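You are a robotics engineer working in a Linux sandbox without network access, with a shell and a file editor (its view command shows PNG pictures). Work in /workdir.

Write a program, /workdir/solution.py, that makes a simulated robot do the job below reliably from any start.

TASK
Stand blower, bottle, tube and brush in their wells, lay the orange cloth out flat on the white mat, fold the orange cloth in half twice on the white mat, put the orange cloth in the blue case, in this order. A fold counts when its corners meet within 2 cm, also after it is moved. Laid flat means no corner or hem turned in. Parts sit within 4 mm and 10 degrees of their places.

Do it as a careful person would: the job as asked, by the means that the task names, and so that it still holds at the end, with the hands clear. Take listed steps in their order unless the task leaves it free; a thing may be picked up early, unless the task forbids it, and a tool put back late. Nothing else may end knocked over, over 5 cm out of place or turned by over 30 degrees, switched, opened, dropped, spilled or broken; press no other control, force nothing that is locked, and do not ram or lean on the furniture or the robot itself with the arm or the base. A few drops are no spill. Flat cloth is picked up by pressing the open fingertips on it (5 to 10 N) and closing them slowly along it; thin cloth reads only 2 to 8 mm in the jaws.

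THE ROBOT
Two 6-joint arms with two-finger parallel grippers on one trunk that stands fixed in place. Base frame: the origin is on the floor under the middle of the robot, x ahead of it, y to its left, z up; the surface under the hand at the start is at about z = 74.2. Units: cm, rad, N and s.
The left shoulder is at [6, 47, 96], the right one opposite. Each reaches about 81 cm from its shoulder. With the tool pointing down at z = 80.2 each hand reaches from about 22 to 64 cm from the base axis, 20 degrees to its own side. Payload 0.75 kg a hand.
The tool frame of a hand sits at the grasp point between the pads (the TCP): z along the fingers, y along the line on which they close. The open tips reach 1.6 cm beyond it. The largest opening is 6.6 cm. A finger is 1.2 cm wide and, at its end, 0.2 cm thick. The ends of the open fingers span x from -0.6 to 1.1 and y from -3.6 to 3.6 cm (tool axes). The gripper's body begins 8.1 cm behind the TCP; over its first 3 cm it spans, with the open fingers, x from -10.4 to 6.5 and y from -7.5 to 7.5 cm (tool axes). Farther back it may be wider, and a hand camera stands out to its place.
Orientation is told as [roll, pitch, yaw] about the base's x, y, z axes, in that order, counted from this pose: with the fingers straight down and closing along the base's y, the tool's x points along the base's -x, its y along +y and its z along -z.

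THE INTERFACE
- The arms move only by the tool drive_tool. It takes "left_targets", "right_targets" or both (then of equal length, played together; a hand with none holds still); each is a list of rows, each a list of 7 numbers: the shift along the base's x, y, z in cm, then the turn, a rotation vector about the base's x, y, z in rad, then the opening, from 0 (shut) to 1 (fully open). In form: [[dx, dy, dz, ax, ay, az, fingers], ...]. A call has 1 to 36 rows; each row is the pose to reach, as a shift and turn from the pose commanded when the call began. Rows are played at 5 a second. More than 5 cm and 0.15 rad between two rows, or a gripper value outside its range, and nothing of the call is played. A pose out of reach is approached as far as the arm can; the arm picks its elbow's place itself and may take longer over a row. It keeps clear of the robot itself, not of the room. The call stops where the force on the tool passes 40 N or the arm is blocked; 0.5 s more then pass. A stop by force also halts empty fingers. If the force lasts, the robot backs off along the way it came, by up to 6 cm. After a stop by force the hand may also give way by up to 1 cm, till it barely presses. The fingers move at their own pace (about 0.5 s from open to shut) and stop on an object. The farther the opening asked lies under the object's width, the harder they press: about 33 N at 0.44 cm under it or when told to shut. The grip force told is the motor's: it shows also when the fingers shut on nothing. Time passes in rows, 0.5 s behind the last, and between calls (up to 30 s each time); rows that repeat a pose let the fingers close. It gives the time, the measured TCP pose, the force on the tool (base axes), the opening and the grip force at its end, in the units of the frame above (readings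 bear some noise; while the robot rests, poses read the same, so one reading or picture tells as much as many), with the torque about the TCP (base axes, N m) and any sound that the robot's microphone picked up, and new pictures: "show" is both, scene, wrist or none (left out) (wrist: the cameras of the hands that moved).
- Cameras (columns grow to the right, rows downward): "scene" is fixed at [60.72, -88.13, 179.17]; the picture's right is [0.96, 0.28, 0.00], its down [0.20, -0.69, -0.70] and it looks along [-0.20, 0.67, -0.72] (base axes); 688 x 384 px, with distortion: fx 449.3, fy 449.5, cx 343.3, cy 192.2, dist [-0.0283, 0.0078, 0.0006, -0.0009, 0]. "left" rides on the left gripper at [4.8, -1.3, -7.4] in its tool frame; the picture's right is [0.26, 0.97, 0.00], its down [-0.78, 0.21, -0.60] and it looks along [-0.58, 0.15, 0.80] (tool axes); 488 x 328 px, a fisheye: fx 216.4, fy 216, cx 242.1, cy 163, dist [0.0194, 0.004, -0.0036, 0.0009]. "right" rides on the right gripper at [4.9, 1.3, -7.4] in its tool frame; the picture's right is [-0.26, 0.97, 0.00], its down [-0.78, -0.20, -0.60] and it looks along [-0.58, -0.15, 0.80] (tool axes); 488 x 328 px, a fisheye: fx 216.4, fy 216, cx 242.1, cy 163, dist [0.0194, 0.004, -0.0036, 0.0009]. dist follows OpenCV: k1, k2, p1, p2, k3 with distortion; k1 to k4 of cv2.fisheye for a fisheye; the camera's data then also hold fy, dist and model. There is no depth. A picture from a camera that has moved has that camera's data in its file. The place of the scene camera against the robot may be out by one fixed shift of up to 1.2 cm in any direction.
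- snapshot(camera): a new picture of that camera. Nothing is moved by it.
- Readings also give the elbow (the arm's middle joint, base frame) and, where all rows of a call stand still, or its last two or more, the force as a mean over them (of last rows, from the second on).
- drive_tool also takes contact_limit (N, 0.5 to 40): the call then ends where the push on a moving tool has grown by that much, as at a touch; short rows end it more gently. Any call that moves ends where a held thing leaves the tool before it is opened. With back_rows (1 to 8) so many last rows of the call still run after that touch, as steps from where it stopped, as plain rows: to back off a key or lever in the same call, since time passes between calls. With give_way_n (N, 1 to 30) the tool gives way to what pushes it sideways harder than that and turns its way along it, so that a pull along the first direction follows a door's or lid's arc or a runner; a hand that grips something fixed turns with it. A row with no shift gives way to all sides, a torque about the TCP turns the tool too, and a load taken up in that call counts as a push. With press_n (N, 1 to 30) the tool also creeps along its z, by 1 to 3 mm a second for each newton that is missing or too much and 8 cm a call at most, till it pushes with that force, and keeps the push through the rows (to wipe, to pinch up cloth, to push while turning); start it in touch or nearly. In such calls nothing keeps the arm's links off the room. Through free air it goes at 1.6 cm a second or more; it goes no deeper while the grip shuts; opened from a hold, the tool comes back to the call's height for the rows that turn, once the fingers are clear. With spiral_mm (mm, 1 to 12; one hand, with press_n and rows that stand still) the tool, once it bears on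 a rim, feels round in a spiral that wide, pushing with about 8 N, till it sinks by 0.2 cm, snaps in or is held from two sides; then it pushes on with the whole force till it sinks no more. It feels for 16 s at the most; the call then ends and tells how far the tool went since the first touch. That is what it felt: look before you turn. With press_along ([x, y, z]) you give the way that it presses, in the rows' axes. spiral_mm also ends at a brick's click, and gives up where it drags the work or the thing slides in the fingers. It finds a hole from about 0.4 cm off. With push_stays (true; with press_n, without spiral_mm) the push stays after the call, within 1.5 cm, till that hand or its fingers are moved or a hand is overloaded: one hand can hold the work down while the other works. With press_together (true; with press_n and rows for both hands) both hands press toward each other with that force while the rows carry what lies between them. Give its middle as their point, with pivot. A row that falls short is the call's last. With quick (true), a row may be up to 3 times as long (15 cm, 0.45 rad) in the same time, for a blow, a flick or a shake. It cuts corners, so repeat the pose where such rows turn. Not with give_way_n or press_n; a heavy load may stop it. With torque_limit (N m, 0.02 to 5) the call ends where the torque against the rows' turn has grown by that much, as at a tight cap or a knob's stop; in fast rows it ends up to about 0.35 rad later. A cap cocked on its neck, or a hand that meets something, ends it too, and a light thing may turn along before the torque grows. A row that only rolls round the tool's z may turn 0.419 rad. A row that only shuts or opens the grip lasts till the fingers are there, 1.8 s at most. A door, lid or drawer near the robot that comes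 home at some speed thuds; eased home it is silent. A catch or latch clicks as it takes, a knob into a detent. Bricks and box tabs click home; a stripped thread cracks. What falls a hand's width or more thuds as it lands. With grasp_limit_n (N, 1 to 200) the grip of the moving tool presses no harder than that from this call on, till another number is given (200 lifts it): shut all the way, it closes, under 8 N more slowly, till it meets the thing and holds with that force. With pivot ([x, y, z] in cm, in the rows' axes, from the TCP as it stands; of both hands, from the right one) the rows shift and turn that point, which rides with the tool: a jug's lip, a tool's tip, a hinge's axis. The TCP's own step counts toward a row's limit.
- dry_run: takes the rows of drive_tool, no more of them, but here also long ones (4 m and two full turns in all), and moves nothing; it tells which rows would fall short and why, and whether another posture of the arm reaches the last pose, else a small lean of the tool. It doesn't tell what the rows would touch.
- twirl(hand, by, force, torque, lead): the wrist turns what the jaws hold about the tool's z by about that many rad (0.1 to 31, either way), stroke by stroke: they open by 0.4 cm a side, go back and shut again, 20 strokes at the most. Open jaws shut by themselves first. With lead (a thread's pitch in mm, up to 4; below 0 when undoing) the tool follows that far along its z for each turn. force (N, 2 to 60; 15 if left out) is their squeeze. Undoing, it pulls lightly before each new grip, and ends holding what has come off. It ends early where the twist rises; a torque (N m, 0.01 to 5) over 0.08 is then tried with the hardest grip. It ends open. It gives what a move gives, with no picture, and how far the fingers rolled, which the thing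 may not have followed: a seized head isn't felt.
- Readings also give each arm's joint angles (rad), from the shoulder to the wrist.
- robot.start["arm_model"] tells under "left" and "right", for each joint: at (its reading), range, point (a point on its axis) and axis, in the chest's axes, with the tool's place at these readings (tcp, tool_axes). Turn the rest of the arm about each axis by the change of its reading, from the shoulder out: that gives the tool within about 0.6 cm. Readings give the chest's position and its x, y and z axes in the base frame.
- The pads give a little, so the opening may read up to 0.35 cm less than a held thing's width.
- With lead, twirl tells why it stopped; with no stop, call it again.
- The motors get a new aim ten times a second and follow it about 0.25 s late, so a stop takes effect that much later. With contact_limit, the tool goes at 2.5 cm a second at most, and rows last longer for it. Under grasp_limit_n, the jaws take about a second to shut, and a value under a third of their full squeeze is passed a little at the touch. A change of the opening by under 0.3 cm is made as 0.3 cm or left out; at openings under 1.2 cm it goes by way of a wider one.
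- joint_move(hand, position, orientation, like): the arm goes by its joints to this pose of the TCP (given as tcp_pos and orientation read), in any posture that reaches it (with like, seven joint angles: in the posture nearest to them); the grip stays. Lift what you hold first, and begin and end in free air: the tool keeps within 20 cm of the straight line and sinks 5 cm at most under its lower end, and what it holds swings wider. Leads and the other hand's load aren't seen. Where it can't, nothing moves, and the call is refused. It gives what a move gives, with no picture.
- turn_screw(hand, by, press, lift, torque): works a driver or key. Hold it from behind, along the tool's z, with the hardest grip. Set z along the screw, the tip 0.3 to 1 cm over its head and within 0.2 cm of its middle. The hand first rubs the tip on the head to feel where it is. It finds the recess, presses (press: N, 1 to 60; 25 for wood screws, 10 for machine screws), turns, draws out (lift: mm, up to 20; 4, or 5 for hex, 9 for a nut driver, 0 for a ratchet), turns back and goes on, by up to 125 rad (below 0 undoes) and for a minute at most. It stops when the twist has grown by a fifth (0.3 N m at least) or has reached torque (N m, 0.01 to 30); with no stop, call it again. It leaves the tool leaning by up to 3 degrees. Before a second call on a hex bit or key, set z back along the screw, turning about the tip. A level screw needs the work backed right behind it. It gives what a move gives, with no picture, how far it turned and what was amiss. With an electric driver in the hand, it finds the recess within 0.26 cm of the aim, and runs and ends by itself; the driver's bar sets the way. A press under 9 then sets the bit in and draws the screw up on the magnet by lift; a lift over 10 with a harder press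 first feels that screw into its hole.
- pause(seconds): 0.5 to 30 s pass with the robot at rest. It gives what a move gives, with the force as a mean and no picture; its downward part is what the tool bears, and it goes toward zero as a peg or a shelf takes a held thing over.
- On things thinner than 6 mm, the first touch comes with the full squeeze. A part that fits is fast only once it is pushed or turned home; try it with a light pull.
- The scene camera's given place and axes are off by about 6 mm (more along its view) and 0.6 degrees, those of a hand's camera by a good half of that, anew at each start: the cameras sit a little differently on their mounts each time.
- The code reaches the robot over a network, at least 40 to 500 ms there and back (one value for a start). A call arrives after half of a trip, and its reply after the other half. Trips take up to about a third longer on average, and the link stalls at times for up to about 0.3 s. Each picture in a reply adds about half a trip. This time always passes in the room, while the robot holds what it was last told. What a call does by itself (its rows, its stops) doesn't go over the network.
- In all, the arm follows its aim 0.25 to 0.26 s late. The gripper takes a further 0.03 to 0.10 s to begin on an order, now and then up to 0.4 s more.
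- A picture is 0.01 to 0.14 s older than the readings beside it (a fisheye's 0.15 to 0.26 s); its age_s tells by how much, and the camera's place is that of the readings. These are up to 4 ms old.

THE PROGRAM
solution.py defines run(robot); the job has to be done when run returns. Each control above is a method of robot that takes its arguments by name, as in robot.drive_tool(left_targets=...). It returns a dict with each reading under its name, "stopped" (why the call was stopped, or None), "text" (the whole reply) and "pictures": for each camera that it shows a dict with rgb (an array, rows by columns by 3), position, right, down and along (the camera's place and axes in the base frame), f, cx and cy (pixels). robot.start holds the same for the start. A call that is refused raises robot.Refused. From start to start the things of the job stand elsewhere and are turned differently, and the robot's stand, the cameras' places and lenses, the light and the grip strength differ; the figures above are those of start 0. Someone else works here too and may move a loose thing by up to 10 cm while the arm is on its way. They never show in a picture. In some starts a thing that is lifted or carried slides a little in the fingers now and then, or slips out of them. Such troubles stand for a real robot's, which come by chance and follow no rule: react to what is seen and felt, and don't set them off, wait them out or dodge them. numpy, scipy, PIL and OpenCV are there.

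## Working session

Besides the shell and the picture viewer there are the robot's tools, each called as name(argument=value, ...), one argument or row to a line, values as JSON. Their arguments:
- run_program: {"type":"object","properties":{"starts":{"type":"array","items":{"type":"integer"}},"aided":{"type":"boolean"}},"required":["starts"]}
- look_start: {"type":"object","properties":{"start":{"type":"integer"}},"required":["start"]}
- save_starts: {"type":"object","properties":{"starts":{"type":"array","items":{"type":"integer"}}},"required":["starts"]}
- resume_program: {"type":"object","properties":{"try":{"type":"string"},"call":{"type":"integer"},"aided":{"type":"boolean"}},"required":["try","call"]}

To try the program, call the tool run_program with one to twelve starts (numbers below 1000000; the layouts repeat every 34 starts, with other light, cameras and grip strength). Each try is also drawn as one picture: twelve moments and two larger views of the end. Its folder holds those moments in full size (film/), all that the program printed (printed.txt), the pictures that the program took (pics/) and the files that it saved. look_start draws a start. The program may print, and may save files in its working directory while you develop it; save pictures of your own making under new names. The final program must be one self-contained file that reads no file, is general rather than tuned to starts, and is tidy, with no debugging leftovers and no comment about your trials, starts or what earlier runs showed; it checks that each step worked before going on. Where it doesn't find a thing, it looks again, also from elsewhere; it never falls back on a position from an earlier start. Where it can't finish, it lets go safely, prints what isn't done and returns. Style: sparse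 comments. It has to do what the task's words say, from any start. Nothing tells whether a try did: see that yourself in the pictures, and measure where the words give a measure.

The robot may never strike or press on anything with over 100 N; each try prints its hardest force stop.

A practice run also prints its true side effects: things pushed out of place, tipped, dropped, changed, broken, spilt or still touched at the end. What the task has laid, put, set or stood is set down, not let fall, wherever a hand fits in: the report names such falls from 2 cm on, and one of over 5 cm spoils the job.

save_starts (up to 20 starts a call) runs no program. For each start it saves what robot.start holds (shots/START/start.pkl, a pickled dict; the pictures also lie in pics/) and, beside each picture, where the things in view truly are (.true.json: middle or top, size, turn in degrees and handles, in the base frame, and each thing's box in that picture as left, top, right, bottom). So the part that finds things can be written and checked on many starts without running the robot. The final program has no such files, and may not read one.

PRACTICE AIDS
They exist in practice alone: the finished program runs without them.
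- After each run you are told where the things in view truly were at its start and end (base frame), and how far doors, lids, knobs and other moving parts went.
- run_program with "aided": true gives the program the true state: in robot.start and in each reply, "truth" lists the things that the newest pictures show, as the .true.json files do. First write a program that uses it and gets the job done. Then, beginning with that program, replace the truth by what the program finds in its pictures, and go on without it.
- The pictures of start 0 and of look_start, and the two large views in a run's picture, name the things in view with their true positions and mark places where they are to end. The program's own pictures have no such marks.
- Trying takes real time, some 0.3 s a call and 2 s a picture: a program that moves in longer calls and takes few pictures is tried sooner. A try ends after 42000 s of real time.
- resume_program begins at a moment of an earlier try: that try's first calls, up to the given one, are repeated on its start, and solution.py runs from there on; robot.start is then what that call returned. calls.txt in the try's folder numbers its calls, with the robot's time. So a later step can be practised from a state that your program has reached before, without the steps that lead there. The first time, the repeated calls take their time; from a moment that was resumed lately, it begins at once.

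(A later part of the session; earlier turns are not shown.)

```bash
cd /workdir && sed -n 150,506p src/d_items.py
```

```text
    @staticmethod
    def grasp_pose(item, foot, yaw, tilt):
        R = attitude(yaw, tilt)
        return foot + item.hold * UP - R @ PAD, R

    @staticmethod
    def stand_off(item, pose):
        p, R = pose
        return p + (item.top - item.hold + 3) * UP - (3 + 5 * norm(R[:2, 2])) * np.cross(R[:, 1], UP), R

    def clearance(self, pose, above, opening, balls):
        gaps = [hand_gap((pose[0] + s * (above[0] - pose[0]), pose[1]), opening, balls) for s in (0, 0.3, 0.6, 1)]
        return min(*gaps, self.room(pose) - 1)

    def approach(self, arm, item, foot, tilts, opening, margin=0.0):
        """The clearest (yaw, tilt) at which the hand can hold the item standing at foot, or None."""
        balls, radial, options = self.obstacles(item), bearing(foot - arm.shoulder), []
        for swing, tilt in itertools.product(np.linspace(-1.5, 1.5, 21), tilts):
            pose = self.grasp_pose(item, foot, radial + swing, tilt)
            if arm.reach(pose) < EASY_REACH + 0.8 - margin:
                above = self.stand_off(item, pose)
                gap = self.clearance(pose, above, opening, balls)
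                if gap > 0.5 + 0.2 * margin:
                    cost = 2 * abs(tilt) + 0.2 * abs(swing) + 1.5 * max(0, 1.8 - gap) + 0.2 * max(0, arm.reach(pose) - 55)
                    options.append((cost, radial + swing, tilt, pose, above))
        for _, yaw, tilt, pose, above in sorted(options, key=lambda option: option[0]):
            if arm.reaches(pose, above):
                return yaw, tilt
        return None

    def mat_places(self, item, cost):
        """Places on the mat, the least crowded and costly first."""
        balls = self.obstacles(item)

        def crowding(foot):
            return max(0, 15 - np.min(norm((balls[:, :3] - foot)[:, :2]), initial=15)) + max(0, 8 - self.case.gap(foot))

        places = [self.mat.point(x, y) for x in np.arange(-16.5, 17, 1.5) for y in np.arange(-16.5, 17, 1.5)]
        return sorted(places, key=lambda foot: crowding(foot) + cost(foot))

    def free_place(self, arm, item, tilt, start, aside=False):
        """A place on the mat with the hand's yaw there: out of the way, or where the right hand can take the item."""
        def cost(foot):
            own = arm.reach(self.grasp_pose(item, foot, bearing(foot - arm.shoulder), tilt))
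            right = 0 if aside else norm((foot - self.right.shoulder)[:2])
            return max(0, own - 55) + max(0, right - 53) + 0.2 * norm(foot - self.mat.point(-6, 14 if aside else -4))

        for foot in self.mat_places(item, cost)[:400:2]:
            way = self.approach(arm, item, foot, [tilt], self.opening_for(item), 1.0)
            if way and arm.passes(start, self.grasp_pose(item, foot + 3 * UP, *way)):
                return foot, way[0]
        raise OutOfReach(f"there is no room on the mat for the {item.name}")

    def way_to_well(self, item):
        """How the right hand takes the item so that it can also stand it in its well, or None."""
        for margin, tilt in itertools.product((1.5, 0.5), np.arange(0, 0.75, 0.1)):
            way = self.approach(self.right, item, item.foot, [tilt], self.opening_for(item))
            if way and self.approach(self.right, item, self.case.well(item), [tilt], item.width + 0.9, margin):
                return way
        return None

    # -- holding

    def close_on(self, arm, item):
        width = 2 * item.radius(item.hold)
        self.fingers({arm: min(1.0, (width + 0.5) / FULL_OPEN)})
        self.fingers({arm: 0.0}, rows=1, grasp_limit_n=item.squeeze)
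        self.fingers({arm: 0.0}, rows=1)
        p, R = arm.pose
        foot, axis = (item.foot - p) @ R, item.axis @ R
        self.held, self.holder = (foot * [1, 0, 1], unit(axis * [1, 0, 1])), (arm, item)
        log("  closed", arm.opening, self.reading[arm.name + "_grasp_force"], foot, axis)  #D
        self.check_grip(arm, item)

    def check_grip(self, arm, item):
        if arm.opening < item.radius(item.hold):
            p, R = arm.pose
            item.foot = at_height(p + R @ self.held[0], TABLE_Z)
            raise Lost(f"the {item.name} is not in the hand")

    def inspect(self, arm, item):
        """Sees whether the item has slid or swung in the fingers; gives the picture."""
        self.check_grip(arm, item)
        view = self.look(arm)
        p, R = view.tool
        foot, axis, zero = p + R @ self.held[0], R @ self.held[1], np.zeros(3)
        slide, side = np.r_[axis, zero], np.r_[0.04 * R[:, 1], zero]
        swing = [np.r_[0.15 * np.cross(axis, R[:, 1]), zero], np.r_[zero, 0.08 * R[:, 1]]]
        squash = np.eye(3) - np.outer(R[:, 1], R[:, 1]) * np.clip(1 - (view.opening + 0.36) / item.width, 0, 0.3)
        fits = [item.match([view], foot, axis, np.array(freedom), reaches, squash) for freedom, reaches in (
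            ([0.1 * slide, side], (3, 1.5)), ([0.8 * slide, side], (16, 8, 3, 1.5)), ([0.8 * slide, side, *swing], (16, 8, 3, 1.5)))]
        best = np.argmax([fit[0][0] - handicap for fit, handicap in zip(fits, (0, 0.1, 0.2))])
        log("  held", view.opening, np.array([f[0][0] for f in fits]), best, (fits[2][1] - foot) @ R, (fits[2][2] - axis) @ R, tr(self, item, foot))  #D
        if best and fits[best][0][0] > 0.35:
            self.held = (fits[best][1] - p) @ R, fits[best][2] @ R
        self.askew = fits[best][0][0] <= 0.35 and not item.is_marked(view, foot, axis)
        if self.askew: log("  ASKEW")  #D
        return view

    def pick(self, arm, item, pose_for, above):
        """Takes the item at the pose that pose_for gives for it, coming from above."""
        self.take_turn(arm)
        self.rise(arm)
        self.go(arm, (at_height(above[0], max(above[0][2], 89)), above[1]), above, grip=1.0, step=3, rest=2)
        view, foot, axis = self.look(arm), item.foot, item.axis
        if not self.find(item, [view]) or norm(item.foot - foot) + 3 * norm(item.axis - axis) > 1.2:
            raise Lost(f"the {item.name} is not where it was")
        log("  before", item.foot - foot, round(item.share, 2), tr(self, item, item.foot))  #D
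        p, R = pose_for(item)
        self.fingers({arm: self.opening_for(item) / FULL_OPEN}, rows=1)
        if self.go(arm, (p + 3 * UP, R), (p + 1.2 * UP, R), step=1.5, contact_limit=14):
            raise Lost(f"something is in the way to the {item.name}")
        shares, foot, _ = item.match([self.look(arm)], item.foot, item.axis, 0.3 * np.eye(6)[:2])
        log("  around", foot - item.foot, shares, tr(self, item, foot), arm.pose[0] - p)  #D
        if shares[0] < 0.15:
            raise Lost(f"the {item.name} is not between the fingers")
        item.foot = foot
        self.lower(arm, pose_for(item), (0.7, 0.3, 0))
        self.close_on(arm, item)

    def pick_standing(self, arm, item, yaw, tilt):
        def pose_for(item):
            return self.grasp_pose(item, item.foot, yaw, tilt)

        self.pick(arm, item, pose_for, self.stand_off(item, pose_for(item)))

    def upright_tilt(self):
        return np.arctan2(-self.held[1][0], -self.held[1][2])

    def holding_pose(self, foot, yaw, short=0.0):
        """The pose at which the held item stands upright, or that much short of it, with its foot there."""
        R = attitude(yaw, self.upright_tilt() - short)
        return foot - R @ self.held[0], R

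    def foot_in(self, pose):
        return pose[0] + pose[1] @ self.held[0]

    def carry(self, arm, item, goal, lowest):
        """Takes the item to above a pose, its foot at lowest or as much higher as what is in the way needs."""
        balls, best = self.obstacles(item), (-np.inf, None)
        for z, inward in itertools.product(np.arange(lowest, TABLE_Z + 15, 1.5), (0, 7, 14)):
            first, last = ((p + (z - self.foot_in((p, R))[2]) * UP, R) for p, R in (arm.pose, goal))
            p, R = arm.sweep(first, last, [0.5])[0]
            via = p - inward * heading(bearing(p - arm.shoulder)), R
            poses = arm.sweep(first, via, np.linspace(0.16, 1, 11)) + arm.sweep(via, last, np.linspace(0, 0.84, 11))
            feet = np.array([self.foot_in(pose) for pose in poses])
            beside = norm(feet[:, None, :2] - balls[:, :2]) - (item.width / 2 if item.upright else item.top)
            gap = min(np.min(np.maximum(beside, z - balls[:, 2]) - balls[:, 3], initial=9),
                      z - np.where(self.case.gap(feet) < item.width, Case.RIM, MAT_Z).max(),
                      0.3 + min(hand_gap(pose, arm.opening, balls) for pose in poses))
            if gap > best[0] and all(arm.inverse(*pose) is not None for pose in [first, last] + poses[::3]):
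                best = gap, (first, via, last)
                if gap > 1.5:
                    break
        if best[0] < 0.3:
            raise OutOfReach(f"there is no way to carry the {item.name}")
        log("  carry at", z, inward, best[0], self.foot_in(goal))  #D
        self.go(arm, best[1][0], step=1.5)
        self.inspect(arm, item)
        self.go(arm, *best[1][1:], step=2, rest=2)

    def let_go(self, arm, item, opening):
        self.fingers({arm: min(1.0, (arm.opening + 0.7) / FULL_OPEN)}, rows=1)
        self.fingers({arm: min(1.0, opening / FULL_OPEN)}, rows=1, grasp_limit_n=200)
        self.held, (p, R) = None, arm.pose
        self.go(arm, (p + 2.5 * UP, R), self.stand_off(item, (p, R)), step=1.5)

    def set_down(self, arm, item, foot, yaw, short=0.0):
        foot = foot + short * item.radius(0) * UP
        self.carry(arm, item, self.holding_pose(foot, yaw, short), MAT_Z + 2)
        self.inspect(arm, item)
        self.lower(arm, self.holding_pose(foot, yaw, short), (1.1, 0.6))
        self.go(arm, self.holding_pose(foot - 0.2 * UP, yaw, short), step=0.3, contact_limit=9)
        log("  set", self.foot_in(arm.pose) - foot, arm.force, short, tr(self, item, foot))  #D
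        item.foot, item.axis = at_height(self.foot_in(arm.pose), MAT_Z), UP
        self.let_go(arm, item, self.opening_for(item))

    def put_back(self, arm, item):
        """Where the table keeps the hand from leaning far enough, the item rocks upright on its foot."""
        short = max(self.upright_tilt() - 0.53 - 0.1 * item.hold, 0.0)
        self.set_down(arm, item, *self.free_place(arm, item, self.upright_tilt() - short, arm.pose), short)

    # -- the wells

    def press_home(self, item, yaw):
        """Lowers the held item into its well, but never the fingertips, which could not open there."""
        arm, rim = self.right, self.case.well(item) + Case.DEPTH * UP

        def depth():
            return rim[2] - self.foot_in(arm.pose)[2]

        def sink(goal, step, force):
            p, R = self.holding_pose(rim, yaw)
            spare = (p + R @ TIP - rim)[2] - 0.5 * abs(R[2, 0]) - 0.35
            return self.go(arm, (p - min(goal, spare) * UP, R), step=step, contact_limit=force)

        self.lower(arm, self.holding_pose(rim, yaw), (2.0, 1.2))
        self.inspect(arm, item)
        self.lower(arm, self.holding_pose(rim, yaw), (0.7, 0.35))
        log("  over", self.foot_in(arm.pose) - rim, tr(self, item, self.foot_in(arm.pose)), arm.force)  #D
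        sink(1.1, 0.3, 9)
        log("  in", self.foot_in(arm.pose) - rim, arm.force)  #D
        if depth() < 0.6:
            self.call("drive_tool", right_targets=[[0.0] * 7] * 3, press_n=6, press_along=[0, 0, -1], spiral_mm=4)
            log("  spiral", self.reading["stopped"], self.foot_in(arm.pose) - rim, arm.force, self.reading["t"])  #D
        self.inspect(arm, item)
        if 0.6 < depth() < Case.DEPTH - 0.25 and not self.askew:
            sink(Case.DEPTH + 0.1, 0.5, 10)
            self.inspect(arm, item)
        log("  home", self.foot_in(arm.pose) - self.case.well(item), arm.force, tr(self, item, self.case.well(item)))  #D
        return depth() > Case.DEPTH - 0.9 and not self.askew

    def insert(self, item):
        """Stands the held item in its well; gives whether it went in."""
        arm = self.right
        for _ in range(6):
            well = self.case.well(item)
            way = self.approach(arm, item, well, [self.upright_tilt()], item.width + 0.9)
            if not way:
                break
            yaw = way[0]
            self.carry(arm, item, self.holding_pose(well + heading(yaw), yaw), Case.RIM + 3)
            if not self.see_case(self.inspect(arm, item)):
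                self.go(arm, (arm.pose[0] + 8 * UP, arm.pose[1]), rest=2)
                self.see_case(self.inspect(arm, item))
            elif norm(self.case.well(item) - well) < 1.0 and not self.askew and self.press_home(item, yaw):
                item.foot, item.axis = self.case.well(item), UP
                self.let_go(arm, item, item.width + 0.9)
                return True
            if self.askew:
                break
        self.put_back(arm, item)
        return False

    def in_well(self, item):
        self.fingers({self.right: 1.0}, rows=1)
        view, well = self.look(self.right), self.case.well(item)
        shares, foot, _ = item.match([view], well, UP, 0.5 * np.eye(6)[:2])
        log("  in well", shares, foot - well, tr(self, item, well))  #D
        return shares[0] > 0.25 and norm(foot - well) < 0.6

    # -- fallen items

    def lying_pose(self, item, foot, axis, R):
        p = foot + item.hold * axis - R @ PAD
        lowest = (p + R @ TIP)[2] - 0.5 * abs(R[2, 0])
        return p + max(0, self.ground(item, p) + 0.15 - lowest) * UP, R

    def lying_grasp(self, arm, item, foot, axis, attitudes):
        """The first of these attitudes at which the hand can take the item lying there, or None."""
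        balls = np.vstack([self.obstacles(item), self.case.spheres()])
        for R in attitudes:
            pose = self.lying_pose(item, foot, axis, R)
            above = pose[0] + 9 * UP, R
            if self.clearance(pose, above, item.width + 1.5, balls) > 0.2 and arm.reaches(pose, above):
                return R
        return None

    def pick_lying(self, arm, item, R):
        def pose_for(item):
            return self.lying_pose(item, item.foot, item.axis, R)

        self.pick(arm, item, pose_for, (pose_for(item)[0] + 9 * UP, R))

    def stand_up(self, item):
        """A hand that leans over the item's top swings it upright; where none can, the item is first laid better."""
        def over_the_top(axis):
            return [attitude(bearing(axis), lean) for lean in (-0.72, -0.62, -0.52)]

        arms = sorted(self.arms, key=lambda arm: norm(item.foot - arm.shoulder))
        for arm in arms:
            R = self.lying_grasp(arm, item, item.foot, item.axis, over_the_top(item.axis))
            if R is not None:
                self.pick_lying(arm, item, R)
                return self.put_back(arm, item)
        leans = sorted(itertools.product(np.arange(-0.4, 0.66, 0.1), (0, 0.3, -0.3, 0.6, -0.6), (0, np.pi)),
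                       key=lambda option: abs(option[0]) + 2 * abs(option[1]))
        for arm in arms:
            R = self.lying_grasp(arm, item, item.foot, item.axis, [attitude(bearing(item.axis) + skew + flip, lean) for lean, skew, flip in leans])
            if R is not None:
                return self.lay_better(arm, item, R, over_the_top)
        raise Trouble(f"the fallen {item.name} is out of reach")

    def lay_better(self, arm, item, R, attitudes_for):
        along = np.cross(R[:, 1], UP) * np.sign(np.cross(R[:, 1], UP) @ item.axis)
        start = item.foot + item.hold * item.axis + 4 * UP, R
        for middle in self.mat_places(item, lambda place: 0.3 * norm(place - self.mat.point(-10, 7 * arm.side)))[:60]:
            for swing in (0, 0.5, -0.5, 1.0, -1.0, 1.4, -1.4, 1.9, -1.9):
                axis = heading(bearing(middle - arm.shoulder) + swing)
                foot = middle + item.width / 2 * UP - item.hold * axis
                goal = self.lying_pose(item, foot, axis, rot(UP * (bearing(axis) - bearing(along))) @ R)
                if (self.lying_grasp(arm, item, foot, axis, attitudes_for(axis)) is not None
                        and self.lying_grasp(arm, item, foot, axis, [goal[1]]) is not None and arm.passes(start, goal)):
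                    self.pick_lying(arm, item, R)
                    self.carry(arm, item, goal, MAT_Z + item.width / 2 + 2)
                    self.lower(arm, goal, (1.0, 0.4, -0.1), contact_limit=10)
                    item.foot, item.axis = foot, axis
                    return self.let_go(arm, item, self.opening_for(item))
        raise Trouble(f"there is no room on the mat for the fallen {item.name}")

    # -- the whole way of an item

    def fetch(self, item):
        """The left hand brings the item to the mat, or else sets aside what hems it in; gives whether it was the item."""
        others = [other for other in self.items if other not in self.packed and other.foot is not None and other.upright]
        for thing in sorted(others, key=lambda other: norm(other.foot - item.foot)):
            way = self.approach(self.left, thing, thing.foot, np.arange(0, 1.05, 0.1), self.opening_for(thing), 0.8)
            if way:
                start = self.grasp_pose(thing, thing.foot + 3 * UP, *way)
                foot, yaw = self.free_place(self.left, thing, way[1], start, thing is not item)
                log(thing.name, "left", way, foot, yaw)  #D
                self.pick_standing(self.left, thing, *way)
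                self.set_down(self.left, thing, foot, yaw)
                return thing is item
        raise Trouble(f"the {item.name} is out of reach")

    def rid_hand(self):
        """Sets a held item down on the mat, or else on whatever lies under it."""
        arm, item = self.holder
        try:
            self.put_back(arm, item)
        except Trouble:
            if self.held and arm.opening > item.radius(item.hold):
                p, R = arm.pose
                self.go(arm, (p + (TABLE_Z - self.foot_in((p, R))[2]) * UP, R), step=0.6, contact_limit=9)
                item.foot = self.foot_in(arm.pose)
            self.let_go(arm, item, FULL_OPEN)

    def pack(self, item):
        seen = False
        for _ in range(14):
            try:
                if not seen:
                    self.locate(item)
                seen = False
                if not item.upright:
                    self.stand_up(item)
                elif norm(item.foot - self.case.well(item)) < 1.2:
                    return self.packed.append(item)
                elif way := self.way_to_well(item):
                    log(item.name, "way", way, self.reading["t"])  #D
                    self.pick_standing(self.right, item, *way)
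                    if self.insert(item) and self.in_well(item):
                        return self.packed.append(item)
                    self.locate_case()
                else:
                    seen = self.fetch(item)
            except Lost as lost:
                log("LOST", lost, self.reading["t"])  #D
                self.held = None
                self.fingers({arm: max(arm.grip, 0.5) for arm in self.arms}, grasp_limit_n=200)
            except OutOfReach:
                log("UNREACHED", traceback.format_exc()[-400:])  #D
                if self.held:
                    self.rid_hand()
                self.park(*self.arms)
        raise Trouble(f"the {item.name} is not in its well")
```

```bash
cd /workdir && mkdir -p v && cat > mont.py <<'EOF'
import sys,cv2,numpy as np,glob
d=sys.argv[1]; ims=[]
for n in sys.argv[3:]:
    f=glob.glob(f'{d}/pics/{n}*.png')[0]; im=cv2.resize(cv2.imread(f),(488,328)); cv2.putText(im,n,(5,20),0,.6,(0,255,255),2); ims.append(im)
c=int(sys.argv[2])
while len(ims)%c: ims.append(np.zeros_like(ims[0]))
cv2.imwrite('v/a.png',np.vstack([np.hstack(ims[i:i+c]) for i in range(0,len(ims),c)]))
EOF
python3 mont.py runs/286_start243 3 078 082 092 094 098 104 110 112 115; cat runs/286_start243/pics/098_right.json | head -40
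```

```text
{"position": [51.89, -25.31, 89.08], "right": [-0.1558, 0.9875, 0.0248], "down": [0.7899, 0.1094, 0.6034], "along": [0.5932, 0.1136, -0.797], "f": 216.4, "cx": 242.1, "cy": 163.0, "fy": 216.0, "dist": [0.0194, 0.004, -0.0036, 0.0009], "model": "fisheye", "age_s": 0.196}
```

View /workdir/v/a.png

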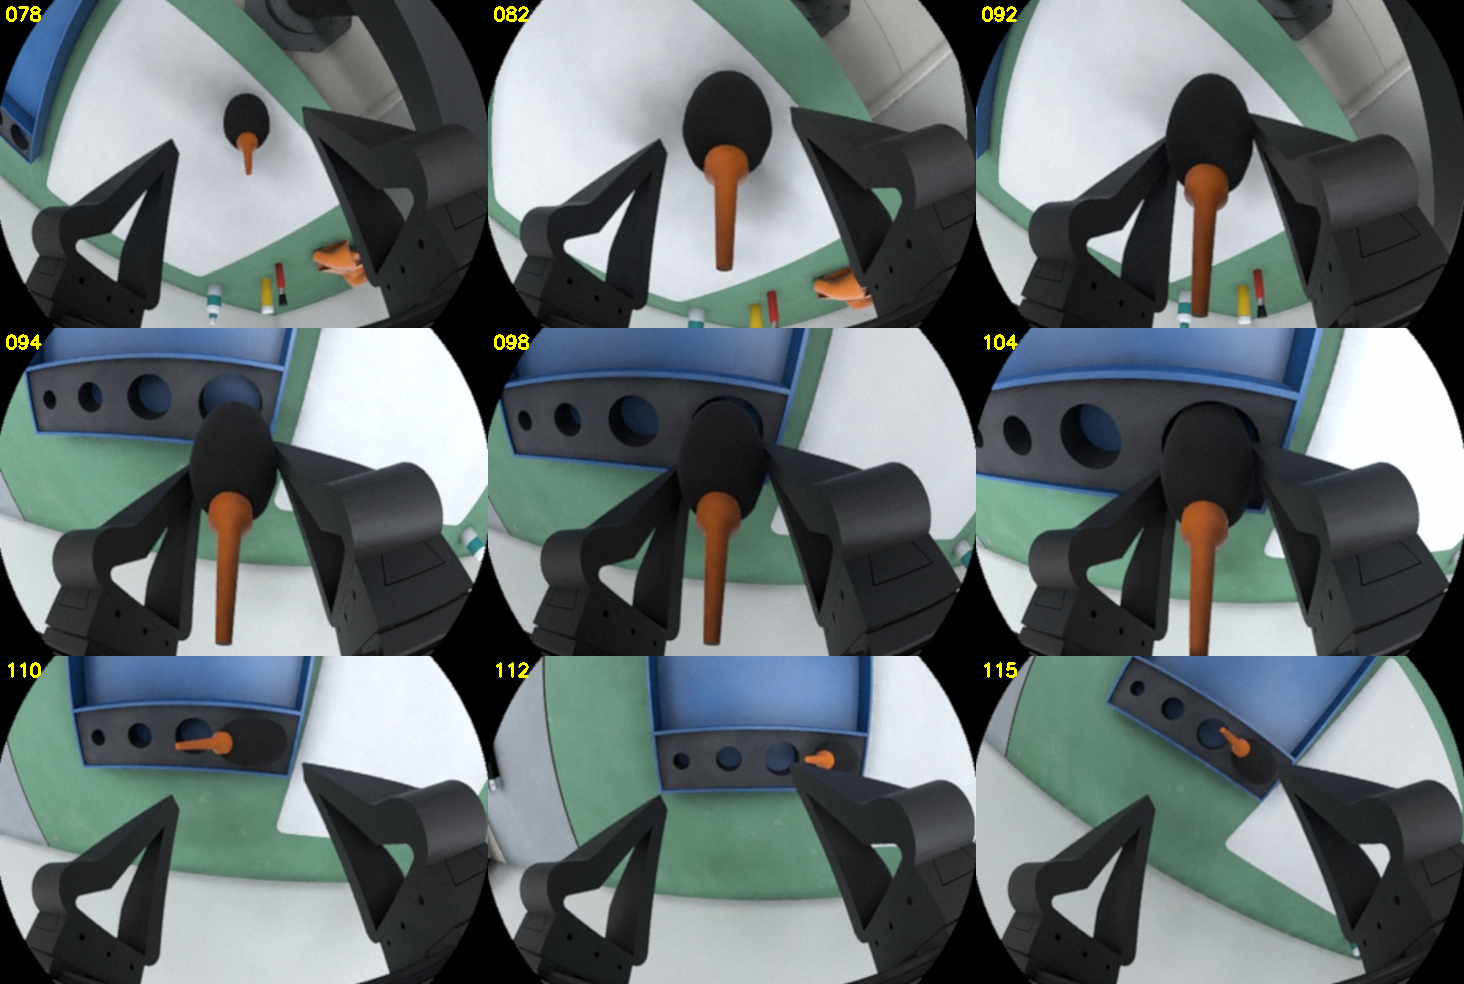

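```bash
cd /workdir && sed -n 1,134p src/d_items.py; cat src/c_things.py
```

```text
# ---------------------------------------------------------------- handling the items

PAD = np.array([0.26, 0.0, 0.6])
HAND_CORNERS = np.array([*itertools.product((-10.4, 6.5), (-7.5, 7.5), (-8.1, -12, -16, -20)), (7.5, 0, -6.5)])


class Lost(Trouble):
    """A thing is no longer where it was seen or held."""


def hand_gap(pose, opening, balls):
    """How near the hand comes to balls given as rows of (x, y, z, radius)."""
    x, y, z = ((balls[:, :3] - pose[0]) @ pose[1]).T
    back, out = TIP[2] - z, np.abs(y) - opening / 2
    finger = np.max([np.abs(x - 0.26) - 0.5 - 0.3 * np.clip(back, 0, 6), -out, 0.9 * (out - 0.3 - 0.45 * np.maximum(back, 0)), -back], 0)
    body = np.max([x - 6.5, -10.4 - x, np.abs(y) - 7.5, z + 8.1], 0)
    camera = norm(np.c_[x - 5.2, y / 1.5, z + 8.5]) - 3
    return np.min(np.min([finger, body, camera], 0) - balls[:, 3], initial=9.0)


class ItemHands(Cell):
    """Finds the items, brings them over to the right hand by way of the mat and stands them in their wells."""

    def __init__(self, robot):
        super().__init__(robot)
        self.items, self.packed = kit(), []
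        self.case = None
        self.heap = np.zeros((0, 4))
        self.held = self.holder = None
        self.askew = False

    # -- looking

    def take_turn(self, arm):
        other = self.left if arm is self.right else self.right
        if norm(other.pose[0] - self.home(other)[0]) > 3:
            self.park(other)

    def rise(self, arm, z=89.0):
        if (height := z - arm.pose[0][2]) > 0.5:
            self.go(arm, arm.raised(arm.pose, height))

    def viewpoint(self, arm, target, height, swing=0.0, back=0.25, dip=0.42):
        """A pose from which the target shows well clear of the fingers, or None."""
        yaw = bearing(target - arm.shoulder) + swing
        for back in np.arange(back, max(back + 0.05, 1.6), 0.1):
            R = attitude(yaw, max(np.arctan(back) - dip, -0.15))
            pose = at_height(target - back * height * heading(yaw), TABLE_Z + height) - R @ arm.mount[0], R
            if arm.reaches(pose) and self.room(pose) > 1:
                return pose
        return None

    def look_at(self, arm, target, height=27.0, swing=0.0):
        pose = self.viewpoint(arm, target, height, swing)
        if pose is None:
            return None
        self.take_turn(arm)
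        self.rise(arm)
        self.go(arm, pose, grip=1.0, step=3.5, rest=2)
        return self.look(arm)

    def lookouts(self, last=None):
        """Pictures of the place where a thing was last, then of the whole table."""
        places = [] if last is None else [(last, 27, 0.5), (last, 27, -0.5)]
        places += [(self.mat.point(x, y), 36, swing) for x, y, swing in (
            (12, 34, 0), (8, 24, 0.6), (12, 44, -0.6), (-10, 40, 0), (0, 0, 0), (0, -30, 0), (15, -15, 0.5), (-12, -48, 0))]
        for target, height, swing in places:
            view = self.look_at(min(self.arms, key=lambda arm: norm(target - arm.shoulder) + 14 * arm.side), target, height, swing)
            if view:
                yield view

    def note_heap(self, view):
        grid = Grid(self.mat.point(0, 30), (24, 30), 1.0)
        cloth = ndimage.binary_opening(likeness(grid.draw(view, view.colours(), TABLE_Z + 2))[..., ORANGE] > 0.5, np.ones((4, 4)))
        if cloth.sum() > 60:
            xy = grid.xy[::2, ::2][cloth[::2, ::2]]
            self.heap = np.c_[at_height(xy, TABLE_Z + 2), np.ones(len(xy))]

    def ground(self, item, point):
        """The height of what the item rests on at this point."""
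        if self.case.gap(point) > 0:
            return self.mat.ground(point)
        on_foam = self.case.local(point)[0] > Case.HALF and norm((point - self.case.well(item))[:2]) > 1.2
        return Case.FOAM if on_foam else Case.FLOOR

    def find(self, item, views, fallen=False):
        return item.find(views, self.mat, self.ground, fallen or not item.upright)

    def locate(self, item, fallen=False):
        """Finds the item, and on the way the others that stand about."""
        views = []
        for view in self.lookouts(item.foot):
            views = views[-1:] + [view]
            self.note_heap(view)
            found = [other for other in self.items if other not in self.packed and self.find(other, views, fallen and other is item)]
            log("locate", item.name, [(o.name, o.foot, o.axis[2].round(1), round(o.share, 2)) for o in found])  #D
            if item in found and len(views) == 2:
                return
            fallen = fallen or (item.foot is not None and len(views) == 2)
        if fallen:
            raise Trouble(f"the {item.name} is nowhere to be seen")
        self.locate(item, True)

    def see_case(self, view):
        """Keeps the case's place if the picture shows it well enough."""
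        free = [item.name for item in self.items if item not in self.packed]
        fits = [self.case.matched(view, free or list(Case.WELLS))] if self.case else [(0.0, None)]
        if fits[0][0] < 0.6 and (guess := Case.guess(view, self.mat)):
            fits.append(guess.matched(view, free or list(Case.WELLS)))
        share, case = max(fits, key=lambda fit: fit[0])
        log("  case", case and case.place, round(share, 2))  #D
        if share < (0.6 if free else 0.4):
            return False
        self.place_case(case)
        return True

    def place_case(self, case):
        self.case = case
        for item in self.packed:
            item.foot = case.well(item)

    def locate_case(self):
        for height, swing in ((24, 0), (34, 0.6), (34, -0.6)):
            rough = self.case if self.case and not swing else Case.guess(self.scene(), self.mat)
            target = rough.point(Case.END - 3, 0, 0) if rough else self.mat.point(5, -30)
            view = self.look_at(self.right, target, height, swing)
            if view and self.see_case(view):
                return
        raise Trouble("the case's wells are not to be seen")

    # -- planning



# ---------------------------------------------------------------- the items and the case

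def axes_about(axis):
    x = unit(np.cross(axis, [0.6, 0.8, 0.01] if abs(axis[2]) > 0.7 else UP))
    return np.array([x, np.cross(axis, x), axis]).T


class Item:
    """A round thing, told by its coloured parts with their radii at some heights. The first part named is its mark."""

    def __init__(self, name, parts, hold, squeeze):
        self.name, self.hold, self.squeeze = name, hold, squeeze
        self.mark, self.mark_heights = parts[0][0], np.array(parts[0][1])[:, 0]
        self.parts = sorted(parts, key=lambda part: part[1][0][0])
        self.heights, self.radii = np.vstack([outline for _, outline in self.parts]).T
        self.top, self.width = self.heights[-1], 2 * self.radii.max()
        self.foot, self.axis = None, UP

    @property
    def upright(self):
        return self.axis[2] > 0.9

    def radius(self, h):
        return np.interp(h, self.heights, self.radii, left=-1, right=-1)

    def colour(self, h):
        index = np.searchsorted([outline[-1][0] for _, outline in self.parts[:-1]], h)
        return np.array([colour for colour, _ in self.parts])[index]

    def spheres(self):
        h = np.linspace(0.5, self.top - 0.4, 11)
        return np.c_[self.foot + np.outer(h, self.axis), self.radius(h)]

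    def shown(self, points, eye):
        """The colour that the eye meets towards each point, -1 where it misses; in the item's own axes."""
        march = points[:, None] + unit(points - eye)[:, None] * np.arange(-9, 6, 0.04)[:, None]
        inside = norm(march[..., :2]) < self.radius(march[..., 2])
        return np.where(inside.any(1), self.colour(march[np.arange(len(points)), inside.argmax(1), 2]), -1)

    def outline(self, eye):
        """Points where a colour ends as the eye sees it, the way out of that colour, and the colour."""
        h = np.tile(np.arange(0.15, self.top - 0.1, 0.3), 2)
        r, slope = self.radius(h), (self.radius(h + 0.04) - self.radius(h - 0.04)) / 0.08
        cosine = (r + slope * (eye[2] - h)) / norm(eye[:2])
        angle = bearing(eye) + np.repeat([1, -1], len(h) // 2) * np.arccos(np.clip(cosine, -1, 1))
        radial = np.c_[np.cos(angle), np.sin(angle), 0 * h]
        points, outward = [r[:, None] * radial + np.outer(h, UP)], [unit(radial - np.outer(slope, UP))]
        for h, r in sorted(set(zip(self.heights, self.radii))):
            angle = np.arange(0, 2 * np.pi, 0.3 / r)
            radial = np.c_[np.cos(angle), np.sin(angle), 0 * angle]
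            ring = r * radial + h * UP
            out = unit(np.cross(np.cross(UP, radial), ring - eye))
            points, outward = points + [ring, ring], outward + [out, -out]
        points, outward = np.vstack(points), np.vstack(outward)
        inner, outer = self.shown(points - 0.04 * outward, eye), self.shown(points + 0.04 * outward, eye)
        keep = (inner >= 0) & (inner != outer) & ((inner != WHITE) | (outer < 0))
        return points[keep], outward[keep], inner[keep]

    def guess(self, view, mat, level, axes):
        """The foot and axis at which the picture's colours suit the item best, or None."""
        like = np.nan_to_num(likeness(view.colours()))
        height = self.mark_heights.mean()
        rise = height if axes[0][2] > 0.9 else self.width / 2 + 0.8 * self.radius(height)
        marks = view.on_plane(np.argwhere(like[..., self.mark] > 0.6)[:, ::-1], level + rise)
        marks = marks[mat.on_table(marks)]
        if len(marks) < 6:
            return None
        marks = marks[np.unique(np.round(marks / 0.3), axis=0, return_index=True)[1]]
        best = (0.3, None)
        for axis in axes:
            side = unit(np.cross(axis, marks - view.p))[:, None]
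            front = np.cross(axis, side)
            feet, scores = marks - height * axis - self.radius(height) * front[:, 0], []
            for colour, outline in self.parts:
                h = np.linspace(outline[0][0], outline[-1][0], 6)[1:-1]
                middle, r = feet[:, None] + np.outer(h, axis), self.radius(h)[:, None]
                inner, *flanks = (np.nan_to_num(sample(like[..., colour], view.project(middle + shift))).mean(1)
                                  for shift in (r * front, (r + 0.6) * side, -(r + 0.6) * side))
                if colour != WHITE:
                    scores.append(inner * (1 - 0.45 * np.sum(flanks, 0)) + 0.05)
            score = np.exp(np.log(scores).mean(0))
            if score.max() > best[0]:
                best = score.max(), (feet[score.argmax()], axis)
        return best[1]

    def match(self, views, foot, axis, freedom, reaches=(7, 3, 1.5), squash=np.eye(3)):
        """Fits the outline within the freedom given as rows of (shift, turn); gives the shares found, foot and axis."""
        axes, pivot = squash @ axes_about(axis), foot + self.hold * axis

        def pose(x):
            step = x @ freedom
            R = rot(step[3:]) @ axes
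            return pivot + step[:3] - self.hold * R[:, 2], R

        def misses(x):
            p, R = pose(x)
            return [((view.project(p + points @ R.T) - pixels) * normal).sum(1) for view, points, pixels, normal, _ in found]

        x = np.zeros(len(freedom))
        for reach in reaches:
            (p, R), found = pose(x), []
            for view in views:
                points, outward, colours = self.outline(np.linalg.solve(R, view.p - p))
                seen, pixels, normal = view.edges(p + points @ R.T, outward @ R.T, colours, reach)
                weight = np.where(colours == WHITE, 0.3, 1.0)
                found.append((view, points[seen], pixels[seen], normal[seen], weight[seen] / weight.sum()))
            x = optimize.least_squares(lambda x: np.concatenate(misses(x) + [0.5 * x]), x, loss="cauchy", f_scale=reach / 4).x
        p, R = pose(x)
        return np.array([part[-1] @ (np.abs(miss) < 1) for part, miss in zip(found, misses(x))]), p, R[:, 2]

    def is_marked(self, view, foot, axis):
        """Whether most of the mark shows about where it should."""
        h, side = np.linspace(*self.mark_heights[[0, -1]], 9), unit(np.cross(axis, foot - view.p))
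        front = foot + np.outer(h, axis) + np.outer(self.radius(h), np.cross(axis, side))
        strips = front[:, None] + np.outer(np.linspace(-0.35, 0.35, 8), side)
        like = likeness(sample(view.colours(), view.project(strips)))[..., self.mark].max(1)
        return np.sum(like > 0.5) > np.sum(like < 0.5)

    def find(self, views, mat, ground, fallen=False):
        """Looks for the item all over the pictures, with fallen also on its side; keeps its place if it is made out."""
        standing = [UP], 0.0, 2 * np.eye(6)[:2]
        lying = [heading(a) for a in np.arange(0, 2 * np.pi, 0.13)], self.width / 2, np.diag([2, 2, 0.2, 0.05, 0.05, 0.3])
        kinds = itertools.product((standing, lying), (MAT_Z, Case.FOAM)) if fallen else [(standing, MAT_Z)]
        best = (0.0, None)
        for ((axes, rise, freedom), level), view in itertools.product(kinds, views):
            guess = self.guess(view, mat, level, axes)
            if guess:
                z = ground(self, guess[0] + 0.4 * self.top * guess[1])
                if abs(z - level) < 1:
                    shares, *place = self.match(views, at_height(guess[0], z + rise), guess[1], freedom)
                    if shares.max() > 0.3 and shares.sum() > best[0]:
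                        best = shares.sum(), place
        self.share = best[0]  #D
        if best[1]:
            self.foot, self.axis = best[1]
        return bool(best[1])


class Case:
    """The case, in axes whose origin is the middle of its big compartment and whose x points to the wells."""

    FLOOR, FOAM, RIM = 74.4, 76.63, 77.0
    DEPTH = FOAM - FLOOR
    HALF, END = 11.2, 17.7
    WELLS = {"blower": (14.6, 8.04, 2.32), "bottle": (14.6, 1.86, 1.82), "tube": (14.6, -3.63, 1.33), "brush": (14.6, -8.62, 0.93)}

    def __init__(self, x, y, yaw, rise=0.0):
        self.place, self.yaw = np.array([x, y, yaw, rise]), yaw
        self.centre, self.R = np.array([x, y, rise]), rot(UP * yaw)

    def point(self, x, y, z):
        return self.centre + self.R @ np.array([x, y, z], float)

    def local(self, points):
        return (np.asarray(points) - self.centre) @ self.R

    def well(self, item):
        return self.point(*self.WELLS[item.name][:2], self.FLOOR)

    def gap(self, points):
        """How far points lie outside the case, seen from above."""
        x, y, _ = np.moveaxis(self.local(points), -1, 0)
        return np.maximum(np.maximum(-x, np.abs(y)) - self.HALF, x - self.END) - 0.3

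    def spheres(self):
        """Balls along the tops of the walls."""
        along, across = np.arange(-self.HALF, self.END, 0.8), np.arange(-self.HALF, self.HALF, 0.8)
        walls = [(x, y) for x in along for y in (-self.HALF, self.HALF)] + [(x, y) for y in across for x in (-self.HALF, self.HALF, self.END)]
        return np.array([[*self.point(x, y, self.RIM - 0.3), 0.3] for x, y in walls])

    @classmethod
    def guess(cls, view, mat):
        grid = Grid(mat.point(0, -25), (36, 42), 0.4)
        like = np.nan_to_num(likeness(grid.draw(view, view.colours(), cls.FOAM))).astype(np.float32)
        blue, dark, table = like[..., BLUE], like[..., BLACK], like[..., GREEN] + like[..., WHITE]
        offsets = at_height(Grid((0, 0), 24, 0.4).xy, 0)
        best = (120.0, None)
        for yaw in mat.yaw + np.radians(np.arange(-45, 46, 2.5)):
            trial = cls(0, 0, yaw)
            gap, strip = trial.gap(offsets), trial.local(offsets)[..., 0] > cls.HALF
            masks = (gap < 0) & ~strip, (gap < 0) & strip, (gap > 0) & (gap < 3)
            score = 0.16 * sum(cv2.filter2D(seen, -1, mask.astype(np.float32), borderType=cv2.BORDER_CONSTANT)
                               for seen, mask in zip((blue - table, 0.7 * dark - table, 0.5 * table - 0.4 * blue), masks))
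            if score.max() > best[0]:
                best = score.max(), cls(*grid.xy[np.unravel_index(score.argmax(), score.shape)], yaw)
        return best[1]

    def matched(self, view, names):
        """Fits the foam's edges and then the rims of the named wells; gives the share of the best rim and the case."""
        t = np.linspace(0.05, 0.95, 24)[:, None]
        corners = np.array([(self.HALF + 0.3, -self.HALF), (self.END, -self.HALF), (self.END, self.HALF), (self.HALF + 0.3, self.HALF)])
        sides = at_height(np.roll(corners, -1, 0) - corners, 0)
        foam = np.vstack([at_height(corner, 76.8) + t * side for corner, side in zip(corners, sides)])
        foam_out = np.repeat(np.cross(unit(sides), UP), len(t), 0)
        circle = np.array([heading(a) for a in np.linspace(0, 2 * np.pi, 40, endpoint=False)])
        rims = np.vstack([np.r_[x, y, self.FOAM] + r * circle for x, y, r in map(self.WELLS.get, names)])
        case, scale = self, view.f[0] / norm(self.point(self.END, 0, self.FOAM) - view.p)
        for reach, wells in ((round(scale), False), (round(0.5 * scale), False), (3, True), (1.5, True)):
            points, outward = (rims, np.tile(circle, (len(names), 1))) if wells else (foam, foam_out)
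            world, tangents = case.centre + points @ case.R.T, np.cross(UP, outward @ case.R.T)
            outward = np.cross(tangents, view.p - world)
            seen, pixels, normal = view.edges(world, outward, None if wells else np.full(len(points), BLACK), reach)

            def misses(x, start=case):
                moved = Case(*start.place + x * [1, 1, 0.05, 1])
                return np.r_[((view.project(moved.centre + points @ moved.R.T) - pixels) * normal).sum(1)[seen],
                             x[:3] * [0.3, 0.3, 3 if wells else 0.3], 3 * moved.centre[2]]

            fit = optimize.least_squares(misses, np.zeros(4), loss="cauchy", f_scale=reach / 4)
            case = Case(*case.place + fit.x * [1, 1, 0.05, 1])
        seen[seen] = np.abs(fit.fun[:-4]) < 0.6
        return seen.reshape(len(names), -1).mean(1).max(), case


def kit():
    return [
        Item("blower", [(ORANGE, [(6.6, 0.8), (7.1, 0.8), (7.6, 0.42), (10.8, 0.2)]),
                        (BLACK, [(0, 1.85), (0.5, 2.08), (1.4, 2.22), (2.5, 2.23), (3.5, 2.17), (4.5, 2.0), (5.3, 1.72), (6, 1.32), (6.6, 0.8)])], 3.7, 8),
        Item("bottle", [(TEAL, [(3, 1.75), (5.8, 1.75)]), (WHITE, [(0, 1.62), (0.15, 1.75), (3, 1.75)]),
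                        (WHITE, [(5.8, 1.75), (6.9, 1.75), (7.4, 1.4), (7.8, 0.96)]), (TEAL, [(7.8, 0.96), (8.95, 0.96)]),
                        (WHITE, [(8.95, 0.73), (10.2, 0.73)])], 5.4, 15),
        Item("tube", [(YELLOW, [(0, 1.1), (0.15, 1.24), (7.2, 1.25)]), (WHITE, [(7.2, 1.3), (8.35, 1.3)])], 5.4, 12),
        Item("brush", [(RED, [(0, 0.77), (5.9, 0.77)]), (WHITE, [(5.9, 0.68), (7.1, 0.65)]),
                       (BLACK, [(7.1, 0.6), (9.2, 0.82)])], 4.9, 20),
    ]
```

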